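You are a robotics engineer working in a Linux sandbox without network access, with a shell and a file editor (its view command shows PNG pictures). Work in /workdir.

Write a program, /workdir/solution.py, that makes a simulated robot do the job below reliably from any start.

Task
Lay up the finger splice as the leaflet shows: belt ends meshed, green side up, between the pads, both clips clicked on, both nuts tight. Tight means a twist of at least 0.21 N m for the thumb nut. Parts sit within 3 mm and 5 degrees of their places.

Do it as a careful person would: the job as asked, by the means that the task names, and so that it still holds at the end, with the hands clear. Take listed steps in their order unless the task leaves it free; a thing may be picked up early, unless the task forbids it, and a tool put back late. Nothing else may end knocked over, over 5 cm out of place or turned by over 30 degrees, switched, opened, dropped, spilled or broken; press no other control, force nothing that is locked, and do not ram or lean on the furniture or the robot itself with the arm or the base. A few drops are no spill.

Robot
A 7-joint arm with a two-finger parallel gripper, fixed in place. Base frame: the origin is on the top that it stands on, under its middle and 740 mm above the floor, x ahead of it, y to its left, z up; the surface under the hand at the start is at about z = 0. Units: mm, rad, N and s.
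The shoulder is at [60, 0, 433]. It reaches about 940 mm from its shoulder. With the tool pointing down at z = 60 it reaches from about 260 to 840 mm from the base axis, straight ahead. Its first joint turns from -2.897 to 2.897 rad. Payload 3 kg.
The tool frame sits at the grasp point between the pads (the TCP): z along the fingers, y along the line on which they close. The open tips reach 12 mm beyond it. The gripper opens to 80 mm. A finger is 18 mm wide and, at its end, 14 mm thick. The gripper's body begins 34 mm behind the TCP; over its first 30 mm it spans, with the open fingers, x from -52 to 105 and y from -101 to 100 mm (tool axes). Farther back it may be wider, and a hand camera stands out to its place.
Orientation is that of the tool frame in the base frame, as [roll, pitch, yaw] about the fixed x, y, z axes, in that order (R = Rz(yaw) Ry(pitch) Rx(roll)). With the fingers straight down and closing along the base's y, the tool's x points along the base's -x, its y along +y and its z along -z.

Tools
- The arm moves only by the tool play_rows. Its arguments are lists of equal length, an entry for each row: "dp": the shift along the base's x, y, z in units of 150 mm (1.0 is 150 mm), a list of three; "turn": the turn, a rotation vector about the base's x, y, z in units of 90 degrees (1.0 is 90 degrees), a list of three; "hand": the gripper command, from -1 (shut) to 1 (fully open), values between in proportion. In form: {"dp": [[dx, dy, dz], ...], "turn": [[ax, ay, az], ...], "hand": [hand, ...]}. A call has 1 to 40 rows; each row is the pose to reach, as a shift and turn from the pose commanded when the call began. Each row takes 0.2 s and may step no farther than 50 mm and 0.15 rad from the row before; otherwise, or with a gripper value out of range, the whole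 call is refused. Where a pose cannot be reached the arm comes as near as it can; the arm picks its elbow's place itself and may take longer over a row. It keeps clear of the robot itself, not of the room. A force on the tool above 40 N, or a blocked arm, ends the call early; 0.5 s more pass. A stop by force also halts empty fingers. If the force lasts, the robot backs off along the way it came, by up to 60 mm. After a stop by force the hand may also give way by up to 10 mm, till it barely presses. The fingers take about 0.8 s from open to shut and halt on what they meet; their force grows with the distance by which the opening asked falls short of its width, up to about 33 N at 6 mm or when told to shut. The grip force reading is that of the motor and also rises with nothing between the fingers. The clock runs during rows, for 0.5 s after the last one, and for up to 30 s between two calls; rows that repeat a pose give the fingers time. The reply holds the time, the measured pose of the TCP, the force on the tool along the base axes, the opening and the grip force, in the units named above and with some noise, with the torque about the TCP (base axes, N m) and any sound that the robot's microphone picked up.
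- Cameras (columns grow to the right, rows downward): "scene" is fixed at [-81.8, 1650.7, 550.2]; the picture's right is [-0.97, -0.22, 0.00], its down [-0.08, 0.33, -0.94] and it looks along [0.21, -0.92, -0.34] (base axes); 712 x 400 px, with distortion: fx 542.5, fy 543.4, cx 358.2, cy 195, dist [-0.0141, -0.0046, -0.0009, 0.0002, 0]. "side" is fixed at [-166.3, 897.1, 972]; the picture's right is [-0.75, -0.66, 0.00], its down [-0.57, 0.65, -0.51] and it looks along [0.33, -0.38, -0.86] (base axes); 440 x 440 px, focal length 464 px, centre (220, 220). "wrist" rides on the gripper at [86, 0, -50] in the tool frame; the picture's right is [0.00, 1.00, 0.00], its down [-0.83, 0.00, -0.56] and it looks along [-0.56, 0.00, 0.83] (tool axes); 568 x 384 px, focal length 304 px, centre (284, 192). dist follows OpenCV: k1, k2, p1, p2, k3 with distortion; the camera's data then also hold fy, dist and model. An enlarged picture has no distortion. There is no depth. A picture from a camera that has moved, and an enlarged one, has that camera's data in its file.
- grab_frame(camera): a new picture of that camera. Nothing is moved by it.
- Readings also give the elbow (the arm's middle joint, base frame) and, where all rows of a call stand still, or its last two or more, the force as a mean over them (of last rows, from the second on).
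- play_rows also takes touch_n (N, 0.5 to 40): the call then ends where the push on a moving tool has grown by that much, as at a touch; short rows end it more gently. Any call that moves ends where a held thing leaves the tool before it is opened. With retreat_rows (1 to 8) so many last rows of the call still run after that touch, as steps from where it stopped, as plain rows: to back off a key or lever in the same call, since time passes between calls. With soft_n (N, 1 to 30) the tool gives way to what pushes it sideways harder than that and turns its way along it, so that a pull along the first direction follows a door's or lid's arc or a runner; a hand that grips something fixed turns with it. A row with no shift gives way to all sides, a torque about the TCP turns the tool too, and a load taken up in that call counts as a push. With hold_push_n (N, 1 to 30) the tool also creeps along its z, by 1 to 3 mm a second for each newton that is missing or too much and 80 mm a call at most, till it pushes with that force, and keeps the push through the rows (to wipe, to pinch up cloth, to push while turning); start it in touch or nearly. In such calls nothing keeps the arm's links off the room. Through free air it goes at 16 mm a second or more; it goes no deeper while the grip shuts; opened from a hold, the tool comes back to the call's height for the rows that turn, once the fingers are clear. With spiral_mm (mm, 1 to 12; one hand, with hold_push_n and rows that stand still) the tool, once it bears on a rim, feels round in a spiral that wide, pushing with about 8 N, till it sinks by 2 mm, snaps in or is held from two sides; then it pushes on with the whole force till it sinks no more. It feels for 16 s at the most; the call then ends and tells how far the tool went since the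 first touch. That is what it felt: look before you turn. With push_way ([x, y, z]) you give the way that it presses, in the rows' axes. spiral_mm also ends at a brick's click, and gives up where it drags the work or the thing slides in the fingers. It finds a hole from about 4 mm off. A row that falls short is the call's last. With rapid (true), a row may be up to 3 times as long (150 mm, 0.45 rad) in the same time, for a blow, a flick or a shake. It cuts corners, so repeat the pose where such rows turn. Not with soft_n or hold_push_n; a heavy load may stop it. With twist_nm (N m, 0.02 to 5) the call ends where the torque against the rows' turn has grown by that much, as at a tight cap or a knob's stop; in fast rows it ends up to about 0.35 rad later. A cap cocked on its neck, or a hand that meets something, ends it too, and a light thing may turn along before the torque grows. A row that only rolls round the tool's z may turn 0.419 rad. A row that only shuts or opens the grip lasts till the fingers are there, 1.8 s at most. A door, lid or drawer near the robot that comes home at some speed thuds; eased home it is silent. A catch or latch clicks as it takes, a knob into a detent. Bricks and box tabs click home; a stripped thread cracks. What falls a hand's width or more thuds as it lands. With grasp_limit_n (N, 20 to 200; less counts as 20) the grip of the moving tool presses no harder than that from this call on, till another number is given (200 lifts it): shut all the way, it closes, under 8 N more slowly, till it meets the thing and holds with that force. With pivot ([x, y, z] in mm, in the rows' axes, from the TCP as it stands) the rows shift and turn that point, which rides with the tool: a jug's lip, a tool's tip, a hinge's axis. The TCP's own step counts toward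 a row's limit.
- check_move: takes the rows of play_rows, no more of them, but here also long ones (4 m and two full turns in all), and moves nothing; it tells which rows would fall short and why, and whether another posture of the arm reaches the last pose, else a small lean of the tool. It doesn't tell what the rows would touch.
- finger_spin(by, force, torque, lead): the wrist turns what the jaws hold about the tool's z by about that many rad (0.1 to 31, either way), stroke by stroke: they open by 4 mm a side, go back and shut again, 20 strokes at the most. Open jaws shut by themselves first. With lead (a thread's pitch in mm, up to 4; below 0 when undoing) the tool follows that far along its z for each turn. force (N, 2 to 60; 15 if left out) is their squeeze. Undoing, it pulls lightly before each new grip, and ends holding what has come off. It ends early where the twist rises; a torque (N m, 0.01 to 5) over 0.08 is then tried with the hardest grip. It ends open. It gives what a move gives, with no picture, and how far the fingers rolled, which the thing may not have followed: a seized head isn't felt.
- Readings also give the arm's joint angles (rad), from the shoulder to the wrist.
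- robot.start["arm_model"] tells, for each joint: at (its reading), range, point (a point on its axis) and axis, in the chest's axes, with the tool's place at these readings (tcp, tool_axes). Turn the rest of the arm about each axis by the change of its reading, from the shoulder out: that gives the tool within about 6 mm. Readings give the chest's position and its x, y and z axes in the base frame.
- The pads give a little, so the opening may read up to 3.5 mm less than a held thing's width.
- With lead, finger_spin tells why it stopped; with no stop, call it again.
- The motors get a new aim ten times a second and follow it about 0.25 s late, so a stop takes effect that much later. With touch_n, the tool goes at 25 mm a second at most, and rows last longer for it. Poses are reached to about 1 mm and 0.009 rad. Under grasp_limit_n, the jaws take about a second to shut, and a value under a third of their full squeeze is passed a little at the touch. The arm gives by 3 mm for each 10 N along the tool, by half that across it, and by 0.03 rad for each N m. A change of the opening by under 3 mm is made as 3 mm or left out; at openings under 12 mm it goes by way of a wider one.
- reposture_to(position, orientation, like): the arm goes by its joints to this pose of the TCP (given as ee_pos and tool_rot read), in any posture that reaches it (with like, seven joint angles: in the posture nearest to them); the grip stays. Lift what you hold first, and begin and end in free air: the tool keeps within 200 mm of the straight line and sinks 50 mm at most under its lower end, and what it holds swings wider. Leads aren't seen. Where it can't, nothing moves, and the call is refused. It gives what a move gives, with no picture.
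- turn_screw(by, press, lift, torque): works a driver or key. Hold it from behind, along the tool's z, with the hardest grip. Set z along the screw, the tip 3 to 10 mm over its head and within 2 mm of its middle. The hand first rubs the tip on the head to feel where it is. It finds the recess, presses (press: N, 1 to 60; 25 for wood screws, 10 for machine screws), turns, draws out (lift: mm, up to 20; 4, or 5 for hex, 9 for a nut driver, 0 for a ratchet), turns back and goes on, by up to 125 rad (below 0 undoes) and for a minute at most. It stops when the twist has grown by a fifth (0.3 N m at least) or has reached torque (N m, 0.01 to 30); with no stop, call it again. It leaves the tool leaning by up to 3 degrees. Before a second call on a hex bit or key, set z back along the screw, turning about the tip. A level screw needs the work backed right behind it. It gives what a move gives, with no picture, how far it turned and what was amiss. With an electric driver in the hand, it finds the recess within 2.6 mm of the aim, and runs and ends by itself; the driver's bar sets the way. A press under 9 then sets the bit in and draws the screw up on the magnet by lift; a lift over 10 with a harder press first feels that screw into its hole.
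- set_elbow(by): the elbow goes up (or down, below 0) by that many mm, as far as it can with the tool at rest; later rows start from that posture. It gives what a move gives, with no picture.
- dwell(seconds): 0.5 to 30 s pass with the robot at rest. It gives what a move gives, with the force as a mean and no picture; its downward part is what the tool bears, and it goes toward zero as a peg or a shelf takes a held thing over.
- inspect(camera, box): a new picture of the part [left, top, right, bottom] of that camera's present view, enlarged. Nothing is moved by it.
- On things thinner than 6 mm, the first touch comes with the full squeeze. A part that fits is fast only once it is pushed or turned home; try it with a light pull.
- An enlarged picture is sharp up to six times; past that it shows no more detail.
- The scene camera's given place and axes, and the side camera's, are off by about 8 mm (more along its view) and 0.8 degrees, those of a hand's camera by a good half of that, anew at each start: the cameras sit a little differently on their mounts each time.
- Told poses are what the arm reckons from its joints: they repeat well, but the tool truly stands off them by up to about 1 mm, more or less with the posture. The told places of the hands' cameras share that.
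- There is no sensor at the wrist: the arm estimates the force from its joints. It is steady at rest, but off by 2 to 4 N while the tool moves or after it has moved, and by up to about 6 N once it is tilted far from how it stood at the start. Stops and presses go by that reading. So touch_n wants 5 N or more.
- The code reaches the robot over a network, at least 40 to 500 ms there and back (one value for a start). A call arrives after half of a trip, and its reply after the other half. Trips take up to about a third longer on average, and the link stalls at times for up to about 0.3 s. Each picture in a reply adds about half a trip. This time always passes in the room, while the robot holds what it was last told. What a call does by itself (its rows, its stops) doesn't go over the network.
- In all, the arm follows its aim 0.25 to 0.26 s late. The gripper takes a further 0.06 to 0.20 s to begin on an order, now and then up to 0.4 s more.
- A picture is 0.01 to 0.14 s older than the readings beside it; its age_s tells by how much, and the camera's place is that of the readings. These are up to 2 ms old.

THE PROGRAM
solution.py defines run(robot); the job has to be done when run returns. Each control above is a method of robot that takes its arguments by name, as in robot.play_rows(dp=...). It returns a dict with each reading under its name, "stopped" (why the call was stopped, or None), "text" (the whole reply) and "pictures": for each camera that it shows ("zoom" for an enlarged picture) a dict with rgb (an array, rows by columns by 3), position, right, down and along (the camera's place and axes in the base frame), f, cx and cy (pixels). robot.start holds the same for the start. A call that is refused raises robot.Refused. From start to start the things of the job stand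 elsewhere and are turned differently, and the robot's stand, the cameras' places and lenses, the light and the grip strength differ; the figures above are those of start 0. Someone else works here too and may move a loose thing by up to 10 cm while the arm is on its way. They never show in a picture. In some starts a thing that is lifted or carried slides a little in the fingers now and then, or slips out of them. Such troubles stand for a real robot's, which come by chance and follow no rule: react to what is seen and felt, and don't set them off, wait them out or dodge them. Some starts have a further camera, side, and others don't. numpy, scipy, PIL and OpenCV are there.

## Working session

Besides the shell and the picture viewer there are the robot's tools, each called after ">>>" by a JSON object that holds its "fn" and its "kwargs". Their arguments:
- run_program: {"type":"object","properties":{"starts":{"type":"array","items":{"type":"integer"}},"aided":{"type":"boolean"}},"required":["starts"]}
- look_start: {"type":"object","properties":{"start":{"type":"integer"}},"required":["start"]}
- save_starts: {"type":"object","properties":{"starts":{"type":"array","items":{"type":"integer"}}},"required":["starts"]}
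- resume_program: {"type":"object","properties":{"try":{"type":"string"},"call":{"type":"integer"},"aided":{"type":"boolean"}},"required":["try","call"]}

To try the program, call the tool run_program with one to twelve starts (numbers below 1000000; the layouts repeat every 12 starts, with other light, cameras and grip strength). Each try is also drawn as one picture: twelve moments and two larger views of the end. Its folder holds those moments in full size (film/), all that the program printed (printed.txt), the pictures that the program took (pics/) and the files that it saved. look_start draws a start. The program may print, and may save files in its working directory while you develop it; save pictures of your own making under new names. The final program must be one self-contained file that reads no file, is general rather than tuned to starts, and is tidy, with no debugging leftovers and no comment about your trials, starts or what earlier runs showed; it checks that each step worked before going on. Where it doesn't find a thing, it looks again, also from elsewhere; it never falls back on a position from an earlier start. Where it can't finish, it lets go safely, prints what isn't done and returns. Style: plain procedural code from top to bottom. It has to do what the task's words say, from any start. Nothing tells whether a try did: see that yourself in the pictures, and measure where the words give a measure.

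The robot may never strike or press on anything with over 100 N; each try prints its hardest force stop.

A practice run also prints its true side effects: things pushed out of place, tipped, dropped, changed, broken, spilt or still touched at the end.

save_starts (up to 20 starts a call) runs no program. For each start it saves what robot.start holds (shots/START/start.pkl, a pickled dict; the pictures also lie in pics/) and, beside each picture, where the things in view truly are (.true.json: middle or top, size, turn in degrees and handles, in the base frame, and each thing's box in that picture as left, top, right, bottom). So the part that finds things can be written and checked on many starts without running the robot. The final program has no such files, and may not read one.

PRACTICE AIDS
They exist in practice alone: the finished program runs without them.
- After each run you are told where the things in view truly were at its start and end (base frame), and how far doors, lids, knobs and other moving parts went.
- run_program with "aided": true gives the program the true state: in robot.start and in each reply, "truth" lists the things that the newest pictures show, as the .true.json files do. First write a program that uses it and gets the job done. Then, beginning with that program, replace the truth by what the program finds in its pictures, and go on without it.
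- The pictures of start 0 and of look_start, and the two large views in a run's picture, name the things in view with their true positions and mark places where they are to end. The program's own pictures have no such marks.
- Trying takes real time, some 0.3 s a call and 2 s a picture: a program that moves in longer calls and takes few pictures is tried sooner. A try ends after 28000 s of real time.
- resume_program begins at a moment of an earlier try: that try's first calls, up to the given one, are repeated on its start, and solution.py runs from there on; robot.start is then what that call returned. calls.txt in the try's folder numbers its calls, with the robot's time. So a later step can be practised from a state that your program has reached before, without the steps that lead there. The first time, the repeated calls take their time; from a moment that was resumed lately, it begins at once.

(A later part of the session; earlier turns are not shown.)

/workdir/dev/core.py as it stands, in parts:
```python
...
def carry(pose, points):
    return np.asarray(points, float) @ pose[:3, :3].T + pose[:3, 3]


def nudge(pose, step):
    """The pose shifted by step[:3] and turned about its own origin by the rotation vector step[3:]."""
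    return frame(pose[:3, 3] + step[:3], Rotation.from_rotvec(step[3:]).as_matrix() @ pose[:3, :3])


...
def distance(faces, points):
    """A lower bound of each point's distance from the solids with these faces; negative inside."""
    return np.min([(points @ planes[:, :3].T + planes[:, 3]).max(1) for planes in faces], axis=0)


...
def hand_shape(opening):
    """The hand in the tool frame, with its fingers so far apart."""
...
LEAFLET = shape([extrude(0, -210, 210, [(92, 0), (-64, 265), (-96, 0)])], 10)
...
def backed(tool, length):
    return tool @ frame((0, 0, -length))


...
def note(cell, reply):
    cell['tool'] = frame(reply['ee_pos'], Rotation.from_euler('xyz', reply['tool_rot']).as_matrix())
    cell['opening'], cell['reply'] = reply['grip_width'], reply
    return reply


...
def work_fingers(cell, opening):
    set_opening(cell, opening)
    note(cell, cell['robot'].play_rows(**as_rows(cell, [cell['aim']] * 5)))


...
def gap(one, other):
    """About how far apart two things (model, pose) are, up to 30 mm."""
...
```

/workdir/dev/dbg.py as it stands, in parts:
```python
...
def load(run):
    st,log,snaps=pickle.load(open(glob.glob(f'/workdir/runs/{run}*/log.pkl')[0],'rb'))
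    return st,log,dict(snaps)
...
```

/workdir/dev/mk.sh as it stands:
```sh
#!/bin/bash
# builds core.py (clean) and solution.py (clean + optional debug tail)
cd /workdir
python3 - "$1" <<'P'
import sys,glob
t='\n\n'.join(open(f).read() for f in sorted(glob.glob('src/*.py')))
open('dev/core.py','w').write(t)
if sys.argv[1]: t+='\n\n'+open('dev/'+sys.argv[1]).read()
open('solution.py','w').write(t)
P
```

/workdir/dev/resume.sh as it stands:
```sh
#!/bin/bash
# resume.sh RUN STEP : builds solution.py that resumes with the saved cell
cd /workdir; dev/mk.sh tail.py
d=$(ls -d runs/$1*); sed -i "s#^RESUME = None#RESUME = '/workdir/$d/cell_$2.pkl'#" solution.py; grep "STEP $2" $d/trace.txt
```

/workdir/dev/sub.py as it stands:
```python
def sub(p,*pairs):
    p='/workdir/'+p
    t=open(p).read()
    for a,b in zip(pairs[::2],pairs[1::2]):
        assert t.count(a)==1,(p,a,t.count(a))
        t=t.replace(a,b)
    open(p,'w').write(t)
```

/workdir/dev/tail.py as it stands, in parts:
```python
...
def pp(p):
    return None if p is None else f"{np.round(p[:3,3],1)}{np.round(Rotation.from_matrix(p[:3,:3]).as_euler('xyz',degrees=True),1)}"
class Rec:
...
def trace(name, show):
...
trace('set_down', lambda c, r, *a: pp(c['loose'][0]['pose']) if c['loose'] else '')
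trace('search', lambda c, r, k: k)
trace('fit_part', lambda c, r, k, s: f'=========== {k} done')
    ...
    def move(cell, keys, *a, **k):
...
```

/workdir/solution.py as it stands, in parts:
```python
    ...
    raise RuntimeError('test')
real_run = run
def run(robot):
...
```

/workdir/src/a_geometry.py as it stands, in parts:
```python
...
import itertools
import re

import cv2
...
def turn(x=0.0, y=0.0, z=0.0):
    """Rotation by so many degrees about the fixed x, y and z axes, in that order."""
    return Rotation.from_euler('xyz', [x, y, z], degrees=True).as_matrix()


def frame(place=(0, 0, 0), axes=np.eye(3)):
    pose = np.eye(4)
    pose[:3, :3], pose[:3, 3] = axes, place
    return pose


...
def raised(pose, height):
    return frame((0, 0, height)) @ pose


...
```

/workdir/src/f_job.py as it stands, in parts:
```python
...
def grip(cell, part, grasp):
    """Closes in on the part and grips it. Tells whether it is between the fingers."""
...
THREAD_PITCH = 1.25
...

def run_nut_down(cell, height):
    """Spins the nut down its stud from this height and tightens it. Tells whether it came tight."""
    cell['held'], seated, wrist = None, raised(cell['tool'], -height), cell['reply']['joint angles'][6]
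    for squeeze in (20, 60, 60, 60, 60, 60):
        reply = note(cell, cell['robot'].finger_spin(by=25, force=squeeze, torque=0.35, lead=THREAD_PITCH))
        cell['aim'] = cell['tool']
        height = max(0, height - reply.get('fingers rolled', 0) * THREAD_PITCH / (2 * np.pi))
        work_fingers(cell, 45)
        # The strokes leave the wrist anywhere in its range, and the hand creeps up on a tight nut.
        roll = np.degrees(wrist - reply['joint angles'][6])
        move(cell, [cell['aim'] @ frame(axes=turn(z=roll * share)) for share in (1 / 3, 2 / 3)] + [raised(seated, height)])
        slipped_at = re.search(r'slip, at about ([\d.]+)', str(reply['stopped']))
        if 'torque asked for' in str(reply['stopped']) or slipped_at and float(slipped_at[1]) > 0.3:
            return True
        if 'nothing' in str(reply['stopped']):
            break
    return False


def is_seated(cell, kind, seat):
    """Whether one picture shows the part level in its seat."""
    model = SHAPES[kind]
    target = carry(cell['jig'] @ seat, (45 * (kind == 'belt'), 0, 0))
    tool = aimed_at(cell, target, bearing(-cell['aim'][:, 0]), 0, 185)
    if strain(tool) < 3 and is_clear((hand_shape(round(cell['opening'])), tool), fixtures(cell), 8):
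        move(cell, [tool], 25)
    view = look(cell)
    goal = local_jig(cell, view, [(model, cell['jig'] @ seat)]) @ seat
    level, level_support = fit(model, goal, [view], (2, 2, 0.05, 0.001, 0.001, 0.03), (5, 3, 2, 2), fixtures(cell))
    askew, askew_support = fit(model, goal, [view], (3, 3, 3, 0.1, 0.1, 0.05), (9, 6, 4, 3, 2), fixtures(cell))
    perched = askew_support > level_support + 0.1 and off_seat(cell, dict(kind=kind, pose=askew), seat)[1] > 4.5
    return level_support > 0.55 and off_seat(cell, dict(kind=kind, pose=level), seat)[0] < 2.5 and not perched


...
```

>>> {"fn": "resume_program", "kwargs": {"try": "021_start16", "call": 471, "aided": true}}

```text
start 16: the program ran to its end; ended at 1208 s after 106 calls; force stops 0; side effects: none; picture: runs/023_start16/film.png
truly, at the start (base frame, mm): fingered belt end middle [585.0, 331.0, 17.0], turned -146.0 degrees; silicone pad middle [256.0, -143.0, 5.0], turned -110.0 degrees; fingered belt end middle [626.0, 269.0, 17.0], turned -146.0 degrees; silicone pad middle [137.0, -175.0, 5.0], turned -143.0 degrees; pressure plate middle [445.0, -78.0, 6.0], turned -75.0 degrees; hold-down clip middle [623.0, 47.0, 9.0], turned -34.0 degrees; thumb nut middle [334.0, -225.0, 9.0], turned -170.0 degrees; hold-down clip middle [820.0, 270.0, 9.0], turned 16.0 degrees; thumb nut middle [186.0, -212.0, 9.0], turned 158.0 degrees; leaflet middle [745.0, -93.0, 133.0], turned -138.0 degrees
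truly, at the end (base frame, mm): fingered belt end middle [363.0, 38.0, 28.0], turned 45.0 degrees; fingered belt end middle [457.0, 132.0, 28.0], turned -135.0 degrees; silicone pad middle [410.0, 85.0, 36.0], turned -135.0 degrees; pressure plate middle [411.0, 84.0, 47.0], turned 45.0 degrees; hold-down clip middle [496.0, 171.0, 46.0], turned 45.0 degrees; thumb nut middle [444.0, 51.0, 62.0], turned -141.0 degrees; hold-down clip middle [324.0, -1.0, 46.0], turned 45.0 degrees; thumb nut middle [186.0, -212.0, 9.0], turned 158.0 degrees; leaflet middle [745.0, -93.0, 133.0], turned -138.0 degrees; belt rest middle [613.0, 305.0, 7.0], turned -146.0 degrees
19.024 None [443.9, 51.0, 72.0]
0 73.6 [('open', 0.05), ('shut', 0.02, 29.0), [-0.08, 0.02, -0.09, -0.07, 0.01, 0.08], [-1.2, -2.1, 1.5], ('dwell', 0.08), ('opened', 0.07), ('dwell', 0.06), (45, -60, -0.13, 'None'), -0.13, (0, -60, -0.19, 'None'), -0.2]
13.003 None [444.2, 51.1, 69.9]
1 71.3 [('open', -0.17), ('shut', -0.17, 29.6), [-0.36, -0.31, -0.15, -0.13, 0.08, -0.16], [-3.2, -4.2, 3.3], ('dwell', -0.16), ('opened', -0.17), ('dwell', -0.18), (45, -60, -0.04, 'None'), -0.05, (0, -60, 0.03, 'None'), -0.01]
13.003 None [443.5, 49.8, 71.4]
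2 69.6 [('open', -0.03), ('shut', 0.05, 29.1), [-0.01, 0.03, -0.1, 0.02, 0.14, 0.07], [-1.7, -1.2, 2.8], ('dwell', -0.09), ('opened', -0.06), ('dwell', -0.08), (45, -60, -0.32, 'None'), -0.33, (0, -2, -0.24, 'stopped in row 3: the torque grew by the'), -0.13]
again 69.4 [('open', -0.12), ('shut', -0.04, 29.4), [-0.02, -0.12, -0.09, -0.17, -0.11, -0.03], [-0.6, -1.7, 2.3], ('dwell', -0.14), ('opened', -0.11), ('dwell', -0.11), (45, -60, -0.21, 'None'), -0.2, (0, -2, -0.17, 'stopped in row 3: the torque grew by the'), -0.04]
[{'name': 'thumb nut', 'centre': [444.0, 51.0, 62.0], 'size': [30.0, 30.0, 18.0], 'yaw': -141.0, 'tilt': 0, 'foot_top_z': [53.0, 71.0]}, {'name': 'thumb nut', 'centre': [186.0, -212.0, 9.0], 'size': [30.0, 30.0, 18.0], 'yaw': 158.0, 'tilt': 0, 'foot_top_z': [0.0, 18.0]}]
Stopped: test. Not done:
```

```bash
cd /workdir; python3 - <<'P'
import sys,re; sys.path.insert(0,'dev')
from sub import sub
t=open('src/f_job.py').read()
a=t.index('def run_nut_down'); b=t.index('def is_seated')
t=t[:a]+'''def resists_twist(cell):
    """Turns the nut on with the hardest grip. Tells whether that took more twist than the job asks for."""
    start = cell['aim']
    work_fingers(cell, 0)
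    move(cell, [start @ frame(axes=turn(z=angle)) for angle in range(3, 25, 3)], twist_nm=0.25)
    resisted = 'torque grew' in str(cell['reply']['stopped'])
    move(cell, [cell['aim'] @ frame(axes=turn(z=8))])
    work_fingers(cell, 45)
    move(cell, [start])
    return resisted


def run_nut_down(cell, height):
    """Spins the nut down its stud from this height and tightens it. Tells whether it came tight."""
    cell['held'], seated, wrist = None, raised(cell['tool'], -height), cell['reply']['joint angles'][6]
    to_go = 2 * np.pi * height / THREAD_PITCH
    for _ in range(8):
        reply = note(cell, cell['robot'].finger_spin(by=min(25, to_go + 5), force=20, torque=0.3, lead=THREAD_PITCH))
        cell['aim'] = cell['tool']
        to_go = max(0, to_go - reply.get('fingers rolled', 0))
        work_fingers(cell, 45)
        # The strokes leave the wrist anywhere in its range, and the hand creeps up on a nut that is tight.
        roll = np.degrees(wrist - reply['joint angles'][6])
        way_back = [cell['aim'] @ frame(axes=turn(z=roll * share)) for share in (1 / 3, 2 / 3)]
        move(cell, way_back + [raised(seated, to_go * THREAD_PITCH / (2 * np.pi))])
        if (to_go == 0 or reply['stopped']) and resists_twist(cell) and resists_twist(cell):
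            return True
    return False


'''+t[b:]
open('src/f_job.py','w').write(t)
sub('src/a_geometry.py','import re\n','')
sub('dev/tail.py',"trace('search',","trace('resists_twist', lambda c, r: f'{r}')\ntrace('search',")
P
dev/resume.sh 021_start16 7
```

```text
[471 809s] STEP 7 nut
```

>>> {"fn": "resume_program", "kwargs": {"try": "021_start16", "call": 471}}

```text
start 16: the program ran to its end; ended at 1333 s after 101 calls; force stops 0; side effects: none; picture: runs/024_start16/film.png
truly, at the start (base frame, mm): fingered belt end middle [585.0, 331.0, 17.0], turned -146.0 degrees; silicone pad middle [256.0, -143.0, 5.0], turned -110.0 degrees; fingered belt end middle [626.0, 269.0, 17.0], turned -146.0 degrees; silicone pad middle [137.0, -175.0, 5.0], turned -143.0 degrees; pressure plate middle [445.0, -78.0, 6.0], turned -75.0 degrees; hold-down clip middle [623.0, 47.0, 9.0], turned -34.0 degrees; thumb nut middle [334.0, -225.0, 9.0], turned -170.0 degrees; hold-down clip middle [820.0, 270.0, 9.0], turned 16.0 degrees; thumb nut middle [186.0, -212.0, 9.0], turned 158.0 degrees; leaflet middle [745.0, -93.0, 133.0], turned -138.0 degrees
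truly, at the end (base frame, mm): fingered belt end middle [363.0, 38.0, 28.0], turned 45.0 degrees; fingered belt end middle [457.0, 132.0, 28.0], turned -135.0 degrees; silicone pad middle [410.0, 85.0, 36.0], turned -135.0 degrees; pressure plate middle [411.0, 84.0, 47.0], turned 45.0 degrees; hold-down clip middle [496.0, 171.0, 46.0], turned 45.0 degrees; thumb nut middle [444.0, 51.0, 62.0], turned -136.0 degrees; hold-down clip middle [324.0, -1.0, 46.0], turned 45.0 degrees; thumb nut middle [376.0, 119.0, 62.0], turned -163.0 degrees; belt rest middle [613.0, 305.0, 7.0], turned -146.0 degrees
The splice is laid up.
```

```bash
cd /workdir; grep -v -E "choose_grasp|check_hold True|look_again True" runs/024_start16/trace.txt | cut -c1-150 | sed -E 's/ +/ /g' | head -50
```

```text
[0 0s] STEP 7 nut
[7 822s] grip True opening 29.3 held [ 0.1 -0.1 7.8][179.9 -0.2 179.9] 
[14 832s] ! play_rows stopped in row 8: TOUCH [-1.1, -0.7, 3.0]
[14 832s] lower nut 7.7 [ 0.15 0.03 7.66 -0.02 0.03 0.09] 
[15 897s] ! finger_spin fingers rolled: 19.024 / strokes: 7 [-0.5, -3.4, 0.9]
[19 971s] ! finger_spin fingers rolled: 19.024 / strokes: 7 [0.4, -1.6, 0.9]
[23 1003s] ! finger_spin fingers rolled: 5.445 / strokes: 3 [1.0, -1.5, 0.1]
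[30 1021s] resists_twist False 
[31 1049s] ! finger_spin fingers rolled: 3.508 / strokes: 4 / stopped: the twist at the wrist rose to the torque asked for [-1.0, -2.7, 2.0]
[35 1057s] ! play_rows stopped in row 4: the torque grew by the amount asked; the commanded pose is now the measured one [0.1, -2.7, 1.5]
[38 1062s] resists_twist True 
[40 1065s] ! play_rows stopped in row 3: the torque grew by the amount asked; the commanded pose is now the measured one [-0.7, -1.0, 3.0]
[43 1070s] resists_twist True 
[47 1075s] is_seated True 
[47 1075s] fit_part =========== nut done 
[47 1075s] STEP 8 nut
[54 1088s] grip True opening 29.3 held [ 0.4 -0. 8. ][170. -0. -90.] 
[61 1104s] set_down [342.9 279.2 8.9][-0.2 -0.1 2.3] 
[68 1116s] grip True opening 29.5 held [ 0.2 -0. 7.2][179.9 -0. 179.9] 
[75 1126s] ! play_rows stopped in row 8: TOUCH [-0.4, -1.6, 3.3]
[75 1126s] lower nut 7.8 [-0.02 0.56 7.83 0.17 -0.23 0.01] 
[76 1192s] ! finger_spin fingers rolled: 19.548 / strokes: 7 [-0.8, -3.5, 1.2]
[80 1268s] ! finger_spin fingers rolled: 19.548 / strokes: 7 [-1.0, -2.3, 2.3]
[84 1302s] ! finger_spin fingers rolled: 5.236 / strokes: 3 [-2.2, -1.6, 1.6]
[88 1312s] ! play_rows stopped in row 4: the torque grew by the amount asked; the commanded pose is now the measured one [0.3, -2.7, 2.5]
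[91 1317s] resists_twist True 
[93 1320s] ! play_rows stopped in row 3: the torque grew by the amount asked; the commanded pose is now the measured one [0.3, -2.6, 2.0]
[96 1325s] resists_twist True 
[100 1330s] is_seated True 
[100 1330s] fit_part =========== nut done 
```

```bash
cd /workdir; dev/resume.sh 021_start16 7; python3 - <<'P'
t=open('/workdir/solution.py').read()
t=t.replace('real_run = run','''def yaw_now(cell):
    return [(x['yaw'], x['centre'][2]) for x in cell['robot'].grab_frame(camera='wrist').get('truth', []) if 'nut' in x['name'] and x['centre'][2] > 40]
def run_nut_down(cell, height):
    cell['held'], seated, wrist = None, raised(cell['tool'], -height), cell['reply']['joint angles'][6]
    for k, (by, squeeze) in enumerate(((25, 20), (25, 20), (4, 6))):
        reply = note(cell, cell['robot'].finger_spin(by=by, force=squeeze, lead=THREAD_PITCH))
        cell['aim'] = cell['tool']
        height = max(0, height - reply['fingers rolled'] * THREAD_PITCH / (2 * np.pi))
        work_fingers(cell, 45)
        roll = np.degrees(wrist - reply['joint angles'][6])
        move(cell, [cell['aim'] @ frame(axes=turn(z=roll * share)) for share in (1 / 3, 2 / 3)] + [raised(seated, height)])
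        print(reply['fingers rolled'], reply['stopped'], yaw_now(cell))
    start = cell['aim']
    for opening, n in ((29, 5), (28, 2), (27, 2), (26, 2), (25, 2), (24, 2), (0, 5)):
        row = []
        for _ in range(n):
            work_fingers(cell, opening); g = cell['reply']['grasp_force']
            move(cell, [start @ frame(axes=turn(z=angle)) for angle in range(4, 57, 4)])
            tz = cell['reply']['ft_torque'][2]
            work_fingers(cell, 45); move(cell, [start])
            row.append((g, yaw_now(cell)[0][0]))
        print(opening, row)
    reply = note(cell, cell['robot'].finger_spin(by=6, force=60, torque=0.6, lead=THREAD_PITCH)); print(reply['stopped'], yaw_now(cell))
    cell['aim'] = cell['tool']
    raise RuntimeError('test')
real_run = run''')
open('/workdir/solution.py','w').write(t)
P
```

```text
[471 809s] STEP 7 nut
```

>>> {"fn": "resume_program", "kwargs": {"try": "021_start16", "call": 471, "aided": true}}

```text
start 16: the program ran to its end; ended at 1272 s after 147 calls; force stops 1, the hardest at 40 N; side effects: none; picture: runs/025_start16/film.png
truly, at the start (base frame, mm): fingered belt end middle [585.0, 331.0, 17.0], turned -146.0 degrees; silicone pad middle [256.0, -143.0, 5.0], turned -110.0 degrees; fingered belt end middle [626.0, 269.0, 17.0], turned -146.0 degrees; silicone pad middle [137.0, -175.0, 5.0], turned -143.0 degrees; pressure plate middle [445.0, -78.0, 6.0], turned -75.0 degrees; hold-down clip middle [623.0, 47.0, 9.0], turned -34.0 degrees; thumb nut middle [334.0, -225.0, 9.0], turned -170.0 degrees; hold-down clip middle [820.0, 270.0, 9.0], turned 16.0 degrees; thumb nut middle [186.0, -212.0, 9.0], turned 158.0 degrees; leaflet middle [745.0, -93.0, 133.0], turned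 -138.0 degrees
truly, at the end (base frame, mm): fingered belt end middle [363.0, 38.0, 28.0], turned 45.0 degrees; fingered belt end middle [457.0, 132.0, 28.0], turned -135.0 degrees; silicone pad middle [410.0, 85.0, 36.0], turned -135.0 degrees; pressure plate middle [411.0, 84.0, 47.0], turned 45.0 degrees; hold-down clip middle [496.0, 171.0, 46.0], turned 45.0 degrees; thumb nut middle [444.0, 51.0, 62.0], turned 156.0 degrees; hold-down clip middle [324.0, -1.0, 46.0], turned 45.0 degrees; thumb nut middle [186.0, -212.0, 9.0], turned 158.0 degrees; leaflet middle [745.0, -93.0, 133.0], turned -138.0 degrees; belt rest middle [613.0, 305.0, 7.0], turned -146.0 degrees
19.024 None [(175.0, 66.0)]
19.024 None [(170.0, 62.0)]
3.997 None [(162.0, 62.0)]
29 [(3.0, 162.0), (3.5, 162.0), (2.9, 162.0), (3.2, 162.0), (2.7, 162.0)]
28 [(8.2, 162.0), (9.3, 162.0)]
27 [(11.3, 162.0), (11.5, 162.0)]
26 [(16.8, 161.0), (17.0, 161.0)]
25 [(22.4, 161.0), (23.0, 161.0)]
24 [(28.0, 160.0), (28.3, 160.0)]
0 [(29.5, 159.0), (29.6, 159.0), (28.0, 158.0), (28.9, 158.0), (29.8, 158.0)]
the force on the tool passed its limit at 40 N (the readings are from after the stop); the commanded pose is now the measured one [(156.0, 62.0)]
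Stopped: test. Not done:
```

```bash
cd /workdir; python3 - <<'P'
import sys; sys.path.insert(0,'dev')
from sub import sub
sub('src/f_job.py',"""    move(cell, [cell['aim'] @ frame(axes=turn(z=8))])
""","""    move(cell, [start @ frame(axes=turn(z=angle)) for angle in (28, 32, 36, 40)])
""")
P
dev/mk.sh tail.py; cat > /tmp/t24.py <<'P'
import sys; sys.path.insert(0,'/workdir/dev')
from dbg import *
from multiprocessing import Pool
RUN=sys.argv[1]
def one(d):
    L=load(d)
    c=pickle.load(open(glob.glob(f'/workdir/runs/{d}/cell_0.pkl')[0],'rb'))
    lf=[p for m,p in c['tall'] if m=='LEAFLET']
    if not lf: return d+' no leaflet'
    lf=lf[0]; out=[]; prev=None
    for n,(name,kw,r) in enumerate(L[1],1):
        if not isinstance(r,dict) or 'ee_pos' not in r: continue
        note(c,r); T=c['tool']; poses=[T]
        if name=='play_rows' and prev is not None: poses+=[nudge(prev,np.r_[np.array(a)*150,np.array(b)*np.pi/2]) for a,b in zip(kw['dp'],kw['turn'])]
        if name=='finger_spin': poses+=[T@frame(axes=turn(z=-a)) for a in range(0,330,20)]
        g=min(gap((hand_shape(round(c['opening'])),p),(LEAFLET,lf)) for p in poses[::2])
        # forearm
        w=backed(T,207)[:3,3]; e=np.array(r['elbow']); P=e+(w-e)*np.linspace(0,1,12)[:,None]
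        ga=distance(LEAFLET['faces'],carry(inv(lf),P)).min()
        if g<12 or ga<75: out.append(f'{n}{name[0]}:{g:.0f}/{ga:.0f}')
        prev=T
    return f'{d} {pp(inv(c["jig"])@lf)} '+' '.join(out[:14])
with Pool(4) as P: print('\n'.join(P.map(one,[x.split('/')[-1] for x in sorted(glob.glob(f'/workdir/runs/{RUN}*'))])))
P
python3 /tmp/t24.py 021
```

```text
021_start12 [ -17.2 -335.    -6.5][ -0.   -0.1 -10.6] 
021_start13 [  20.8 -345.5   -3.4][-0.5 -0.4 -1. ] 
021_start14 [ -50.4 -293.9   -1.9][ -0.1   0.1 -11.5] 
021_start15 [ -58.5 -329.3  -12.2][-0.4  0.6 -6.8] 
021_start16 [ 123.5 -370.9   -6.7][ 0.4 -0.4 -4.4] 
021_start17 [  43.  -350.5   -9.8][0.3 0.4 0.3] 
021_start18 [ -81.4 -375.4  -20.7][ 0.7  0.5 -0.4] 
021_start19 [ -23.4 -340.    -6.3][ 0.1 -0.3  1.4] 
021_start20 [  82.3 -359.2  -14.5][ 0.3 -0.2  0.7] 
021_start21 [ -15.2 -327.3  -19.2][ 0.1  0.  -4.7] 
021_start22 [  38.8 -347.6   -6.1][ 0.1 -0.3 -0. ] 
021_start23 [ -77.4 -264.3   -5.6][0.5 0.1 7.1] 
```

```bash
cd /workdir; ls; ls dev runs; wc -l src/*.py; cat dev/mk.sh; cat dev/tail.py
```

```text
dev
pics
runs
shots
solution.py
src
start0
dev:
ba0.py
ba1.py
ba2.py
base.py
cam.py
core.py
dbg.py
dims.py
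geo.py
mk.sh
resume.sh
src_020
src_021
sub.py
t_cal.py
t_leaf.py
t_survey.py
tail.py
tail_cal.py
tail_touch.py
tr.sh
trf.sh
truth.py

runs:
002_start1
003_start1
004_start1
005_start1
006_start1
007_start2
008_start0
008_start1
008_start10
008_start11
008_start2
008_start3
008_start4
008_start5
008_start6
008_start7
008_start8
008_start9
009_start12
009_start13
009_start14
009_start15
009_start16
009_start17
009_start18
009_start19
009_start20
009_start21
009_start22
009_start23
010_start1
010_start6
011_start0
012_start0
013_start0
014_start0
015_start0
016_start0
017_start0
018_start0
019_start0
020_start12
020_start13
020_start14
020_start15
020_start16
020_start17
020_start18
020_start19
020_start20
020_start21
020_start22
020_start23
021_start12
021_start13
021_start14
021_start15
021_start16
021_start17
021_start18
021_start19
021_start20
021_start21
021_start22
021_start23
022_start16
023_start16
024_start16
025_start16
tmp
  180 src/a_geometry.py
  401 src/b_vision.py
  208 src/c_arm.py
   87 src/d_survey.py
  153 src/e_plan.py
  394 src/f_job.py
 1423 total
#!/bin/bash
# builds core.py (clean) and solution.py (clean + optional debug tail)
cd /workdir
python3 - "$1" <<'P'
import sys,glob
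t='\n\n'.join(open(f).read() for f in sorted(glob.glob('src/*.py')))
open('dev/core.py','w').write(t)
if sys.argv[1]: t+='\n\n'+open('dev/'+sys.argv[1]).read()
open('solution.py','w').write(t)
P
import pickle, time, sys, traceback
np.set_printoptions(precision=2, suppress=True, linewidth=220)
U = np.r_[1, 1, 1, 57.3, 57.3, 57.3]
DBG = dict(lines=[], log=[], t=0, cell=None, snaps=[])
def log(*a):
    s = ' '.join(f'{x:.2f}' if isinstance(x, float) else str(x) for x in a)
    s = ' | '.join(l for l in s.split('\n') if not l.startswith(('chest', 'elbow', 'joint', 'tool_rot', 'time')))
    DBG['lines'].append(f"[{len(DBG['log'])} {DBG['t']:.0f}s] " + s)
def pp(p):
    return None if p is None else f"{np.round(p[:3,3],1)}{np.round(Rotation.from_matrix(p[:3,:3]).as_euler('xyz',degrees=True),1)}"
class Rec:
    def __init__(self, robot):
        self.robot, self.start, self.Refused = robot, robot.start, robot.Refused
    def __getattr__(self, name):
        def call(**kw):
            try: r = getattr(self.robot, name)(**kw)
            except self.Refused as e:
                log('REFUSED', name, e); DBG['log'].append((name, kw, str(e))); raise
            DBG['log'].append((name, kw, r)); DBG['t'] = r.get('time', DBG['t'])
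            if name == 'grab_frame' and DBG['cell']:
                c = DBG['cell']; DBG['snaps'].append((len(DBG['log']), pickle.dumps(light(c))))
            extra = [l for l in r['text'].split('\n') if not l.startswith(('time', 'ee_pos', 'tool_rot', 'ft_', 'grip_', 'grasp_', 'joint', 'elbow', 'chest', 'taken', 'every row', 'mean force', 'stops so far'))]
            if r['stopped'] or extra: log('  !', name, ' / '.join(extra).replace('the force on the tool changed by as much as was asked; the commanded pose now lies on the row', 'TOUCH').replace("'s line, as far along as the tool got", '')[:300], r.get('ft_force', ''))
            return r
        return call
def light(c):
    names = {id(m): k for k, m in dict(SHAPES, STAND=STAND, LEAFLET=LEAFLET).items()}
    d = {k: v for k, v in c.items() if k not in ('robot', 'views', 'reply')}
    for k in ('tall', 'laid'): d[k] = [(names[id(m)], p) for m, p in d[k]]
    d['loose'] = [{k: v for k, v in p.items() if k != 'views'} for p in d['loose']]
    return d
def trace(name, show):
    f = globals()[name]
    def g(cell, *a, **k):
        DBG['cell'] = cell; t = time.process_time()
        r = f(cell, *a, **k)
        s = show(cell, r, *a)
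        if s is not None: log(name, s, f'({time.process_time()-t:.1f}s)' if time.process_time() - t > 3 else '')
        return r
    globals()[name] = g
trace('note', lambda c, r, *a: None)
trace('survey', lambda c, r: f"jig {pp(c['jig'])} mount {pp(c['mount'])} " + ' '.join(f"{p['kind']}{pp(p['pose'])}" for p in c['loose']))
trace('choose_grasp', lambda c, r, part, *a: f"{part['kind']} " + (f"polar {polar(r['tool'])*[1,1,1,57.3,57.3,1]} w {r['width']} open {r['opening']} cost {r['cost']:.1f} final {r['final']}" if r else 'None'))
trace('look_again', lambda c, r, part: f"{r} {pp(part['pose'])}")
trace('travel', lambda c, r, g: None if r else f"FAILED to {pp(g)} at {pp(c['tool'])}")
trace('grip', lambda c, r, *a: f"{r} opening {c['opening']} held {pp(c['held']['pose']) if c['held'] else ''}")
trace('check_hold', lambda c, r, v: f"{r} {pp(c['held']['pose'])} sup {fit(SQUEEZED_PAD[c['held']['width']] if c['held']['kind'] == 'pad' else SHAPES[c['held']['kind']], v['tool'] @ c['held']['pose'], [v], (.01,)*3+(1e-4,)*3, (2,))[1]:.2f}")
trace('lower', lambda c, r, t, h: f"{c['held']['kind']} {r:.1f} {offset(c['tool'], t) * U}")
trace('is_seated', lambda c, r, *a: f"{r}")
trace('tidy_arm', lambda c, r: 'done' if r else None)
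trace('press_clip', lambda c, r, h: f"{r} z {c['tool'][2, 3]:.1f}")
trace('find_near', lambda c, r, k, p, s: f"{k} near {p} -> " + (f"{pp(r['pose'])} in jig {pp(inv(c['jig']) @ r['pose'])} off {np.array(off_seat(c, r, s))}" if r else 'None'))
trace('set_down', lambda c, r, *a: pp(c['loose'][0]['pose']) if c['loose'] else '')
trace('resists_twist', lambda c, r: f'{r}')
trace('search', lambda c, r, k: k)
trace('fit_part', lambda c, r, k, s: f'=========== {k} done')
_fit_part = fit_part
def fit_part(cell, kind, seat):
    pickle.dump(light(cell), open(f"cell_{len(cell['laid'])}.pkl", 'wb'))
    log('STEP', len(cell['laid']), kind)
    return _fit_part(cell, kind, seat)
QUICK = False
if QUICK:
    def run_nut_down(cell, height):
        cell['held'] = None; return True
    _is_seated = is_seated
    def is_seated(cell, kind, seat): return kind == 'nut' or _is_seated(cell, kind, seat)
DROPS = False
if DROPS:
    # practice only: opens the fingers at a random moment of some carries
    _move, _grip = move, grip
    def grip(cell, part, grasp):
        r = _grip(cell, part, grasp)
        rng = DBG.setdefault('rng', np.random.default_rng(int(abs(cell['jig'][0, 3]) * 1000)))
        n = DBG.setdefault('drops', {}); k = len(cell['laid'])
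        DBG['drop'] = rng.uniform(0, 1) if r and grasp['final'] and n.get(k, 0) < 1 else None
        return r
    def move(cell, keys, *a, **k):
        if cell['held'] and DBG.get('drop') is not None and not k and len(keys) > 2:
            P = spaced([cell['aim']] + keys, 5)
            near = [i for i, p in enumerate(P) if norm(p[:2, 3] - P[-1][:2, 3]) < 150]
            if norm(P[-1][:2, 3] - cell['jig'][:2, 3]) < 140:
                i = near[int(DBG['drop'] * len(near))]; DBG['drop'] = None; DBG['drops'][len(cell['laid'])] = 1
                _move(cell, P[:i + 1][::-1][::8][::-1])
                w = cell['held']['width']; h, cell['held'] = cell['held'], None
                log('FORCED DROP at', pp(inv(cell['jig']) @ cell['tool'] @ h['pose']))
                work_fingers(cell, w + 20); work_fingers(cell, 0); cell['held'] = h
                return _move(cell, [cell['aim']])
        return _move(cell, keys, *a, **k)
RESUME = None
if RESUME:
    def survey(cell):
        c = pickle.load(open(RESUME, 'rb')); M = dict(SHAPES, STAND=STAND, LEAFLET=LEAFLET)
        for k in ('tall', 'laid'): c[k] = [(M[m], p) for m, p in c[k]]
        cell.update(c); cell['views'] = []
        STEPS[:] = STEPS[len(cell['laid']):]
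    def spare_places(cell): return cell['spare']
real_run = run
def run(robot):
    try:
        real_run(Rec(robot))
    except Exception:
        log(traceback.format_exc()); print(traceback.format_exc()[-600:])
    finally:
        open('trace.txt', 'w').write('\n'.join(DBG['lines']) + '\n')
        pickle.dump((robot.start, DBG['log'], DBG['snaps']), open('log.pkl', 'wb'))
```

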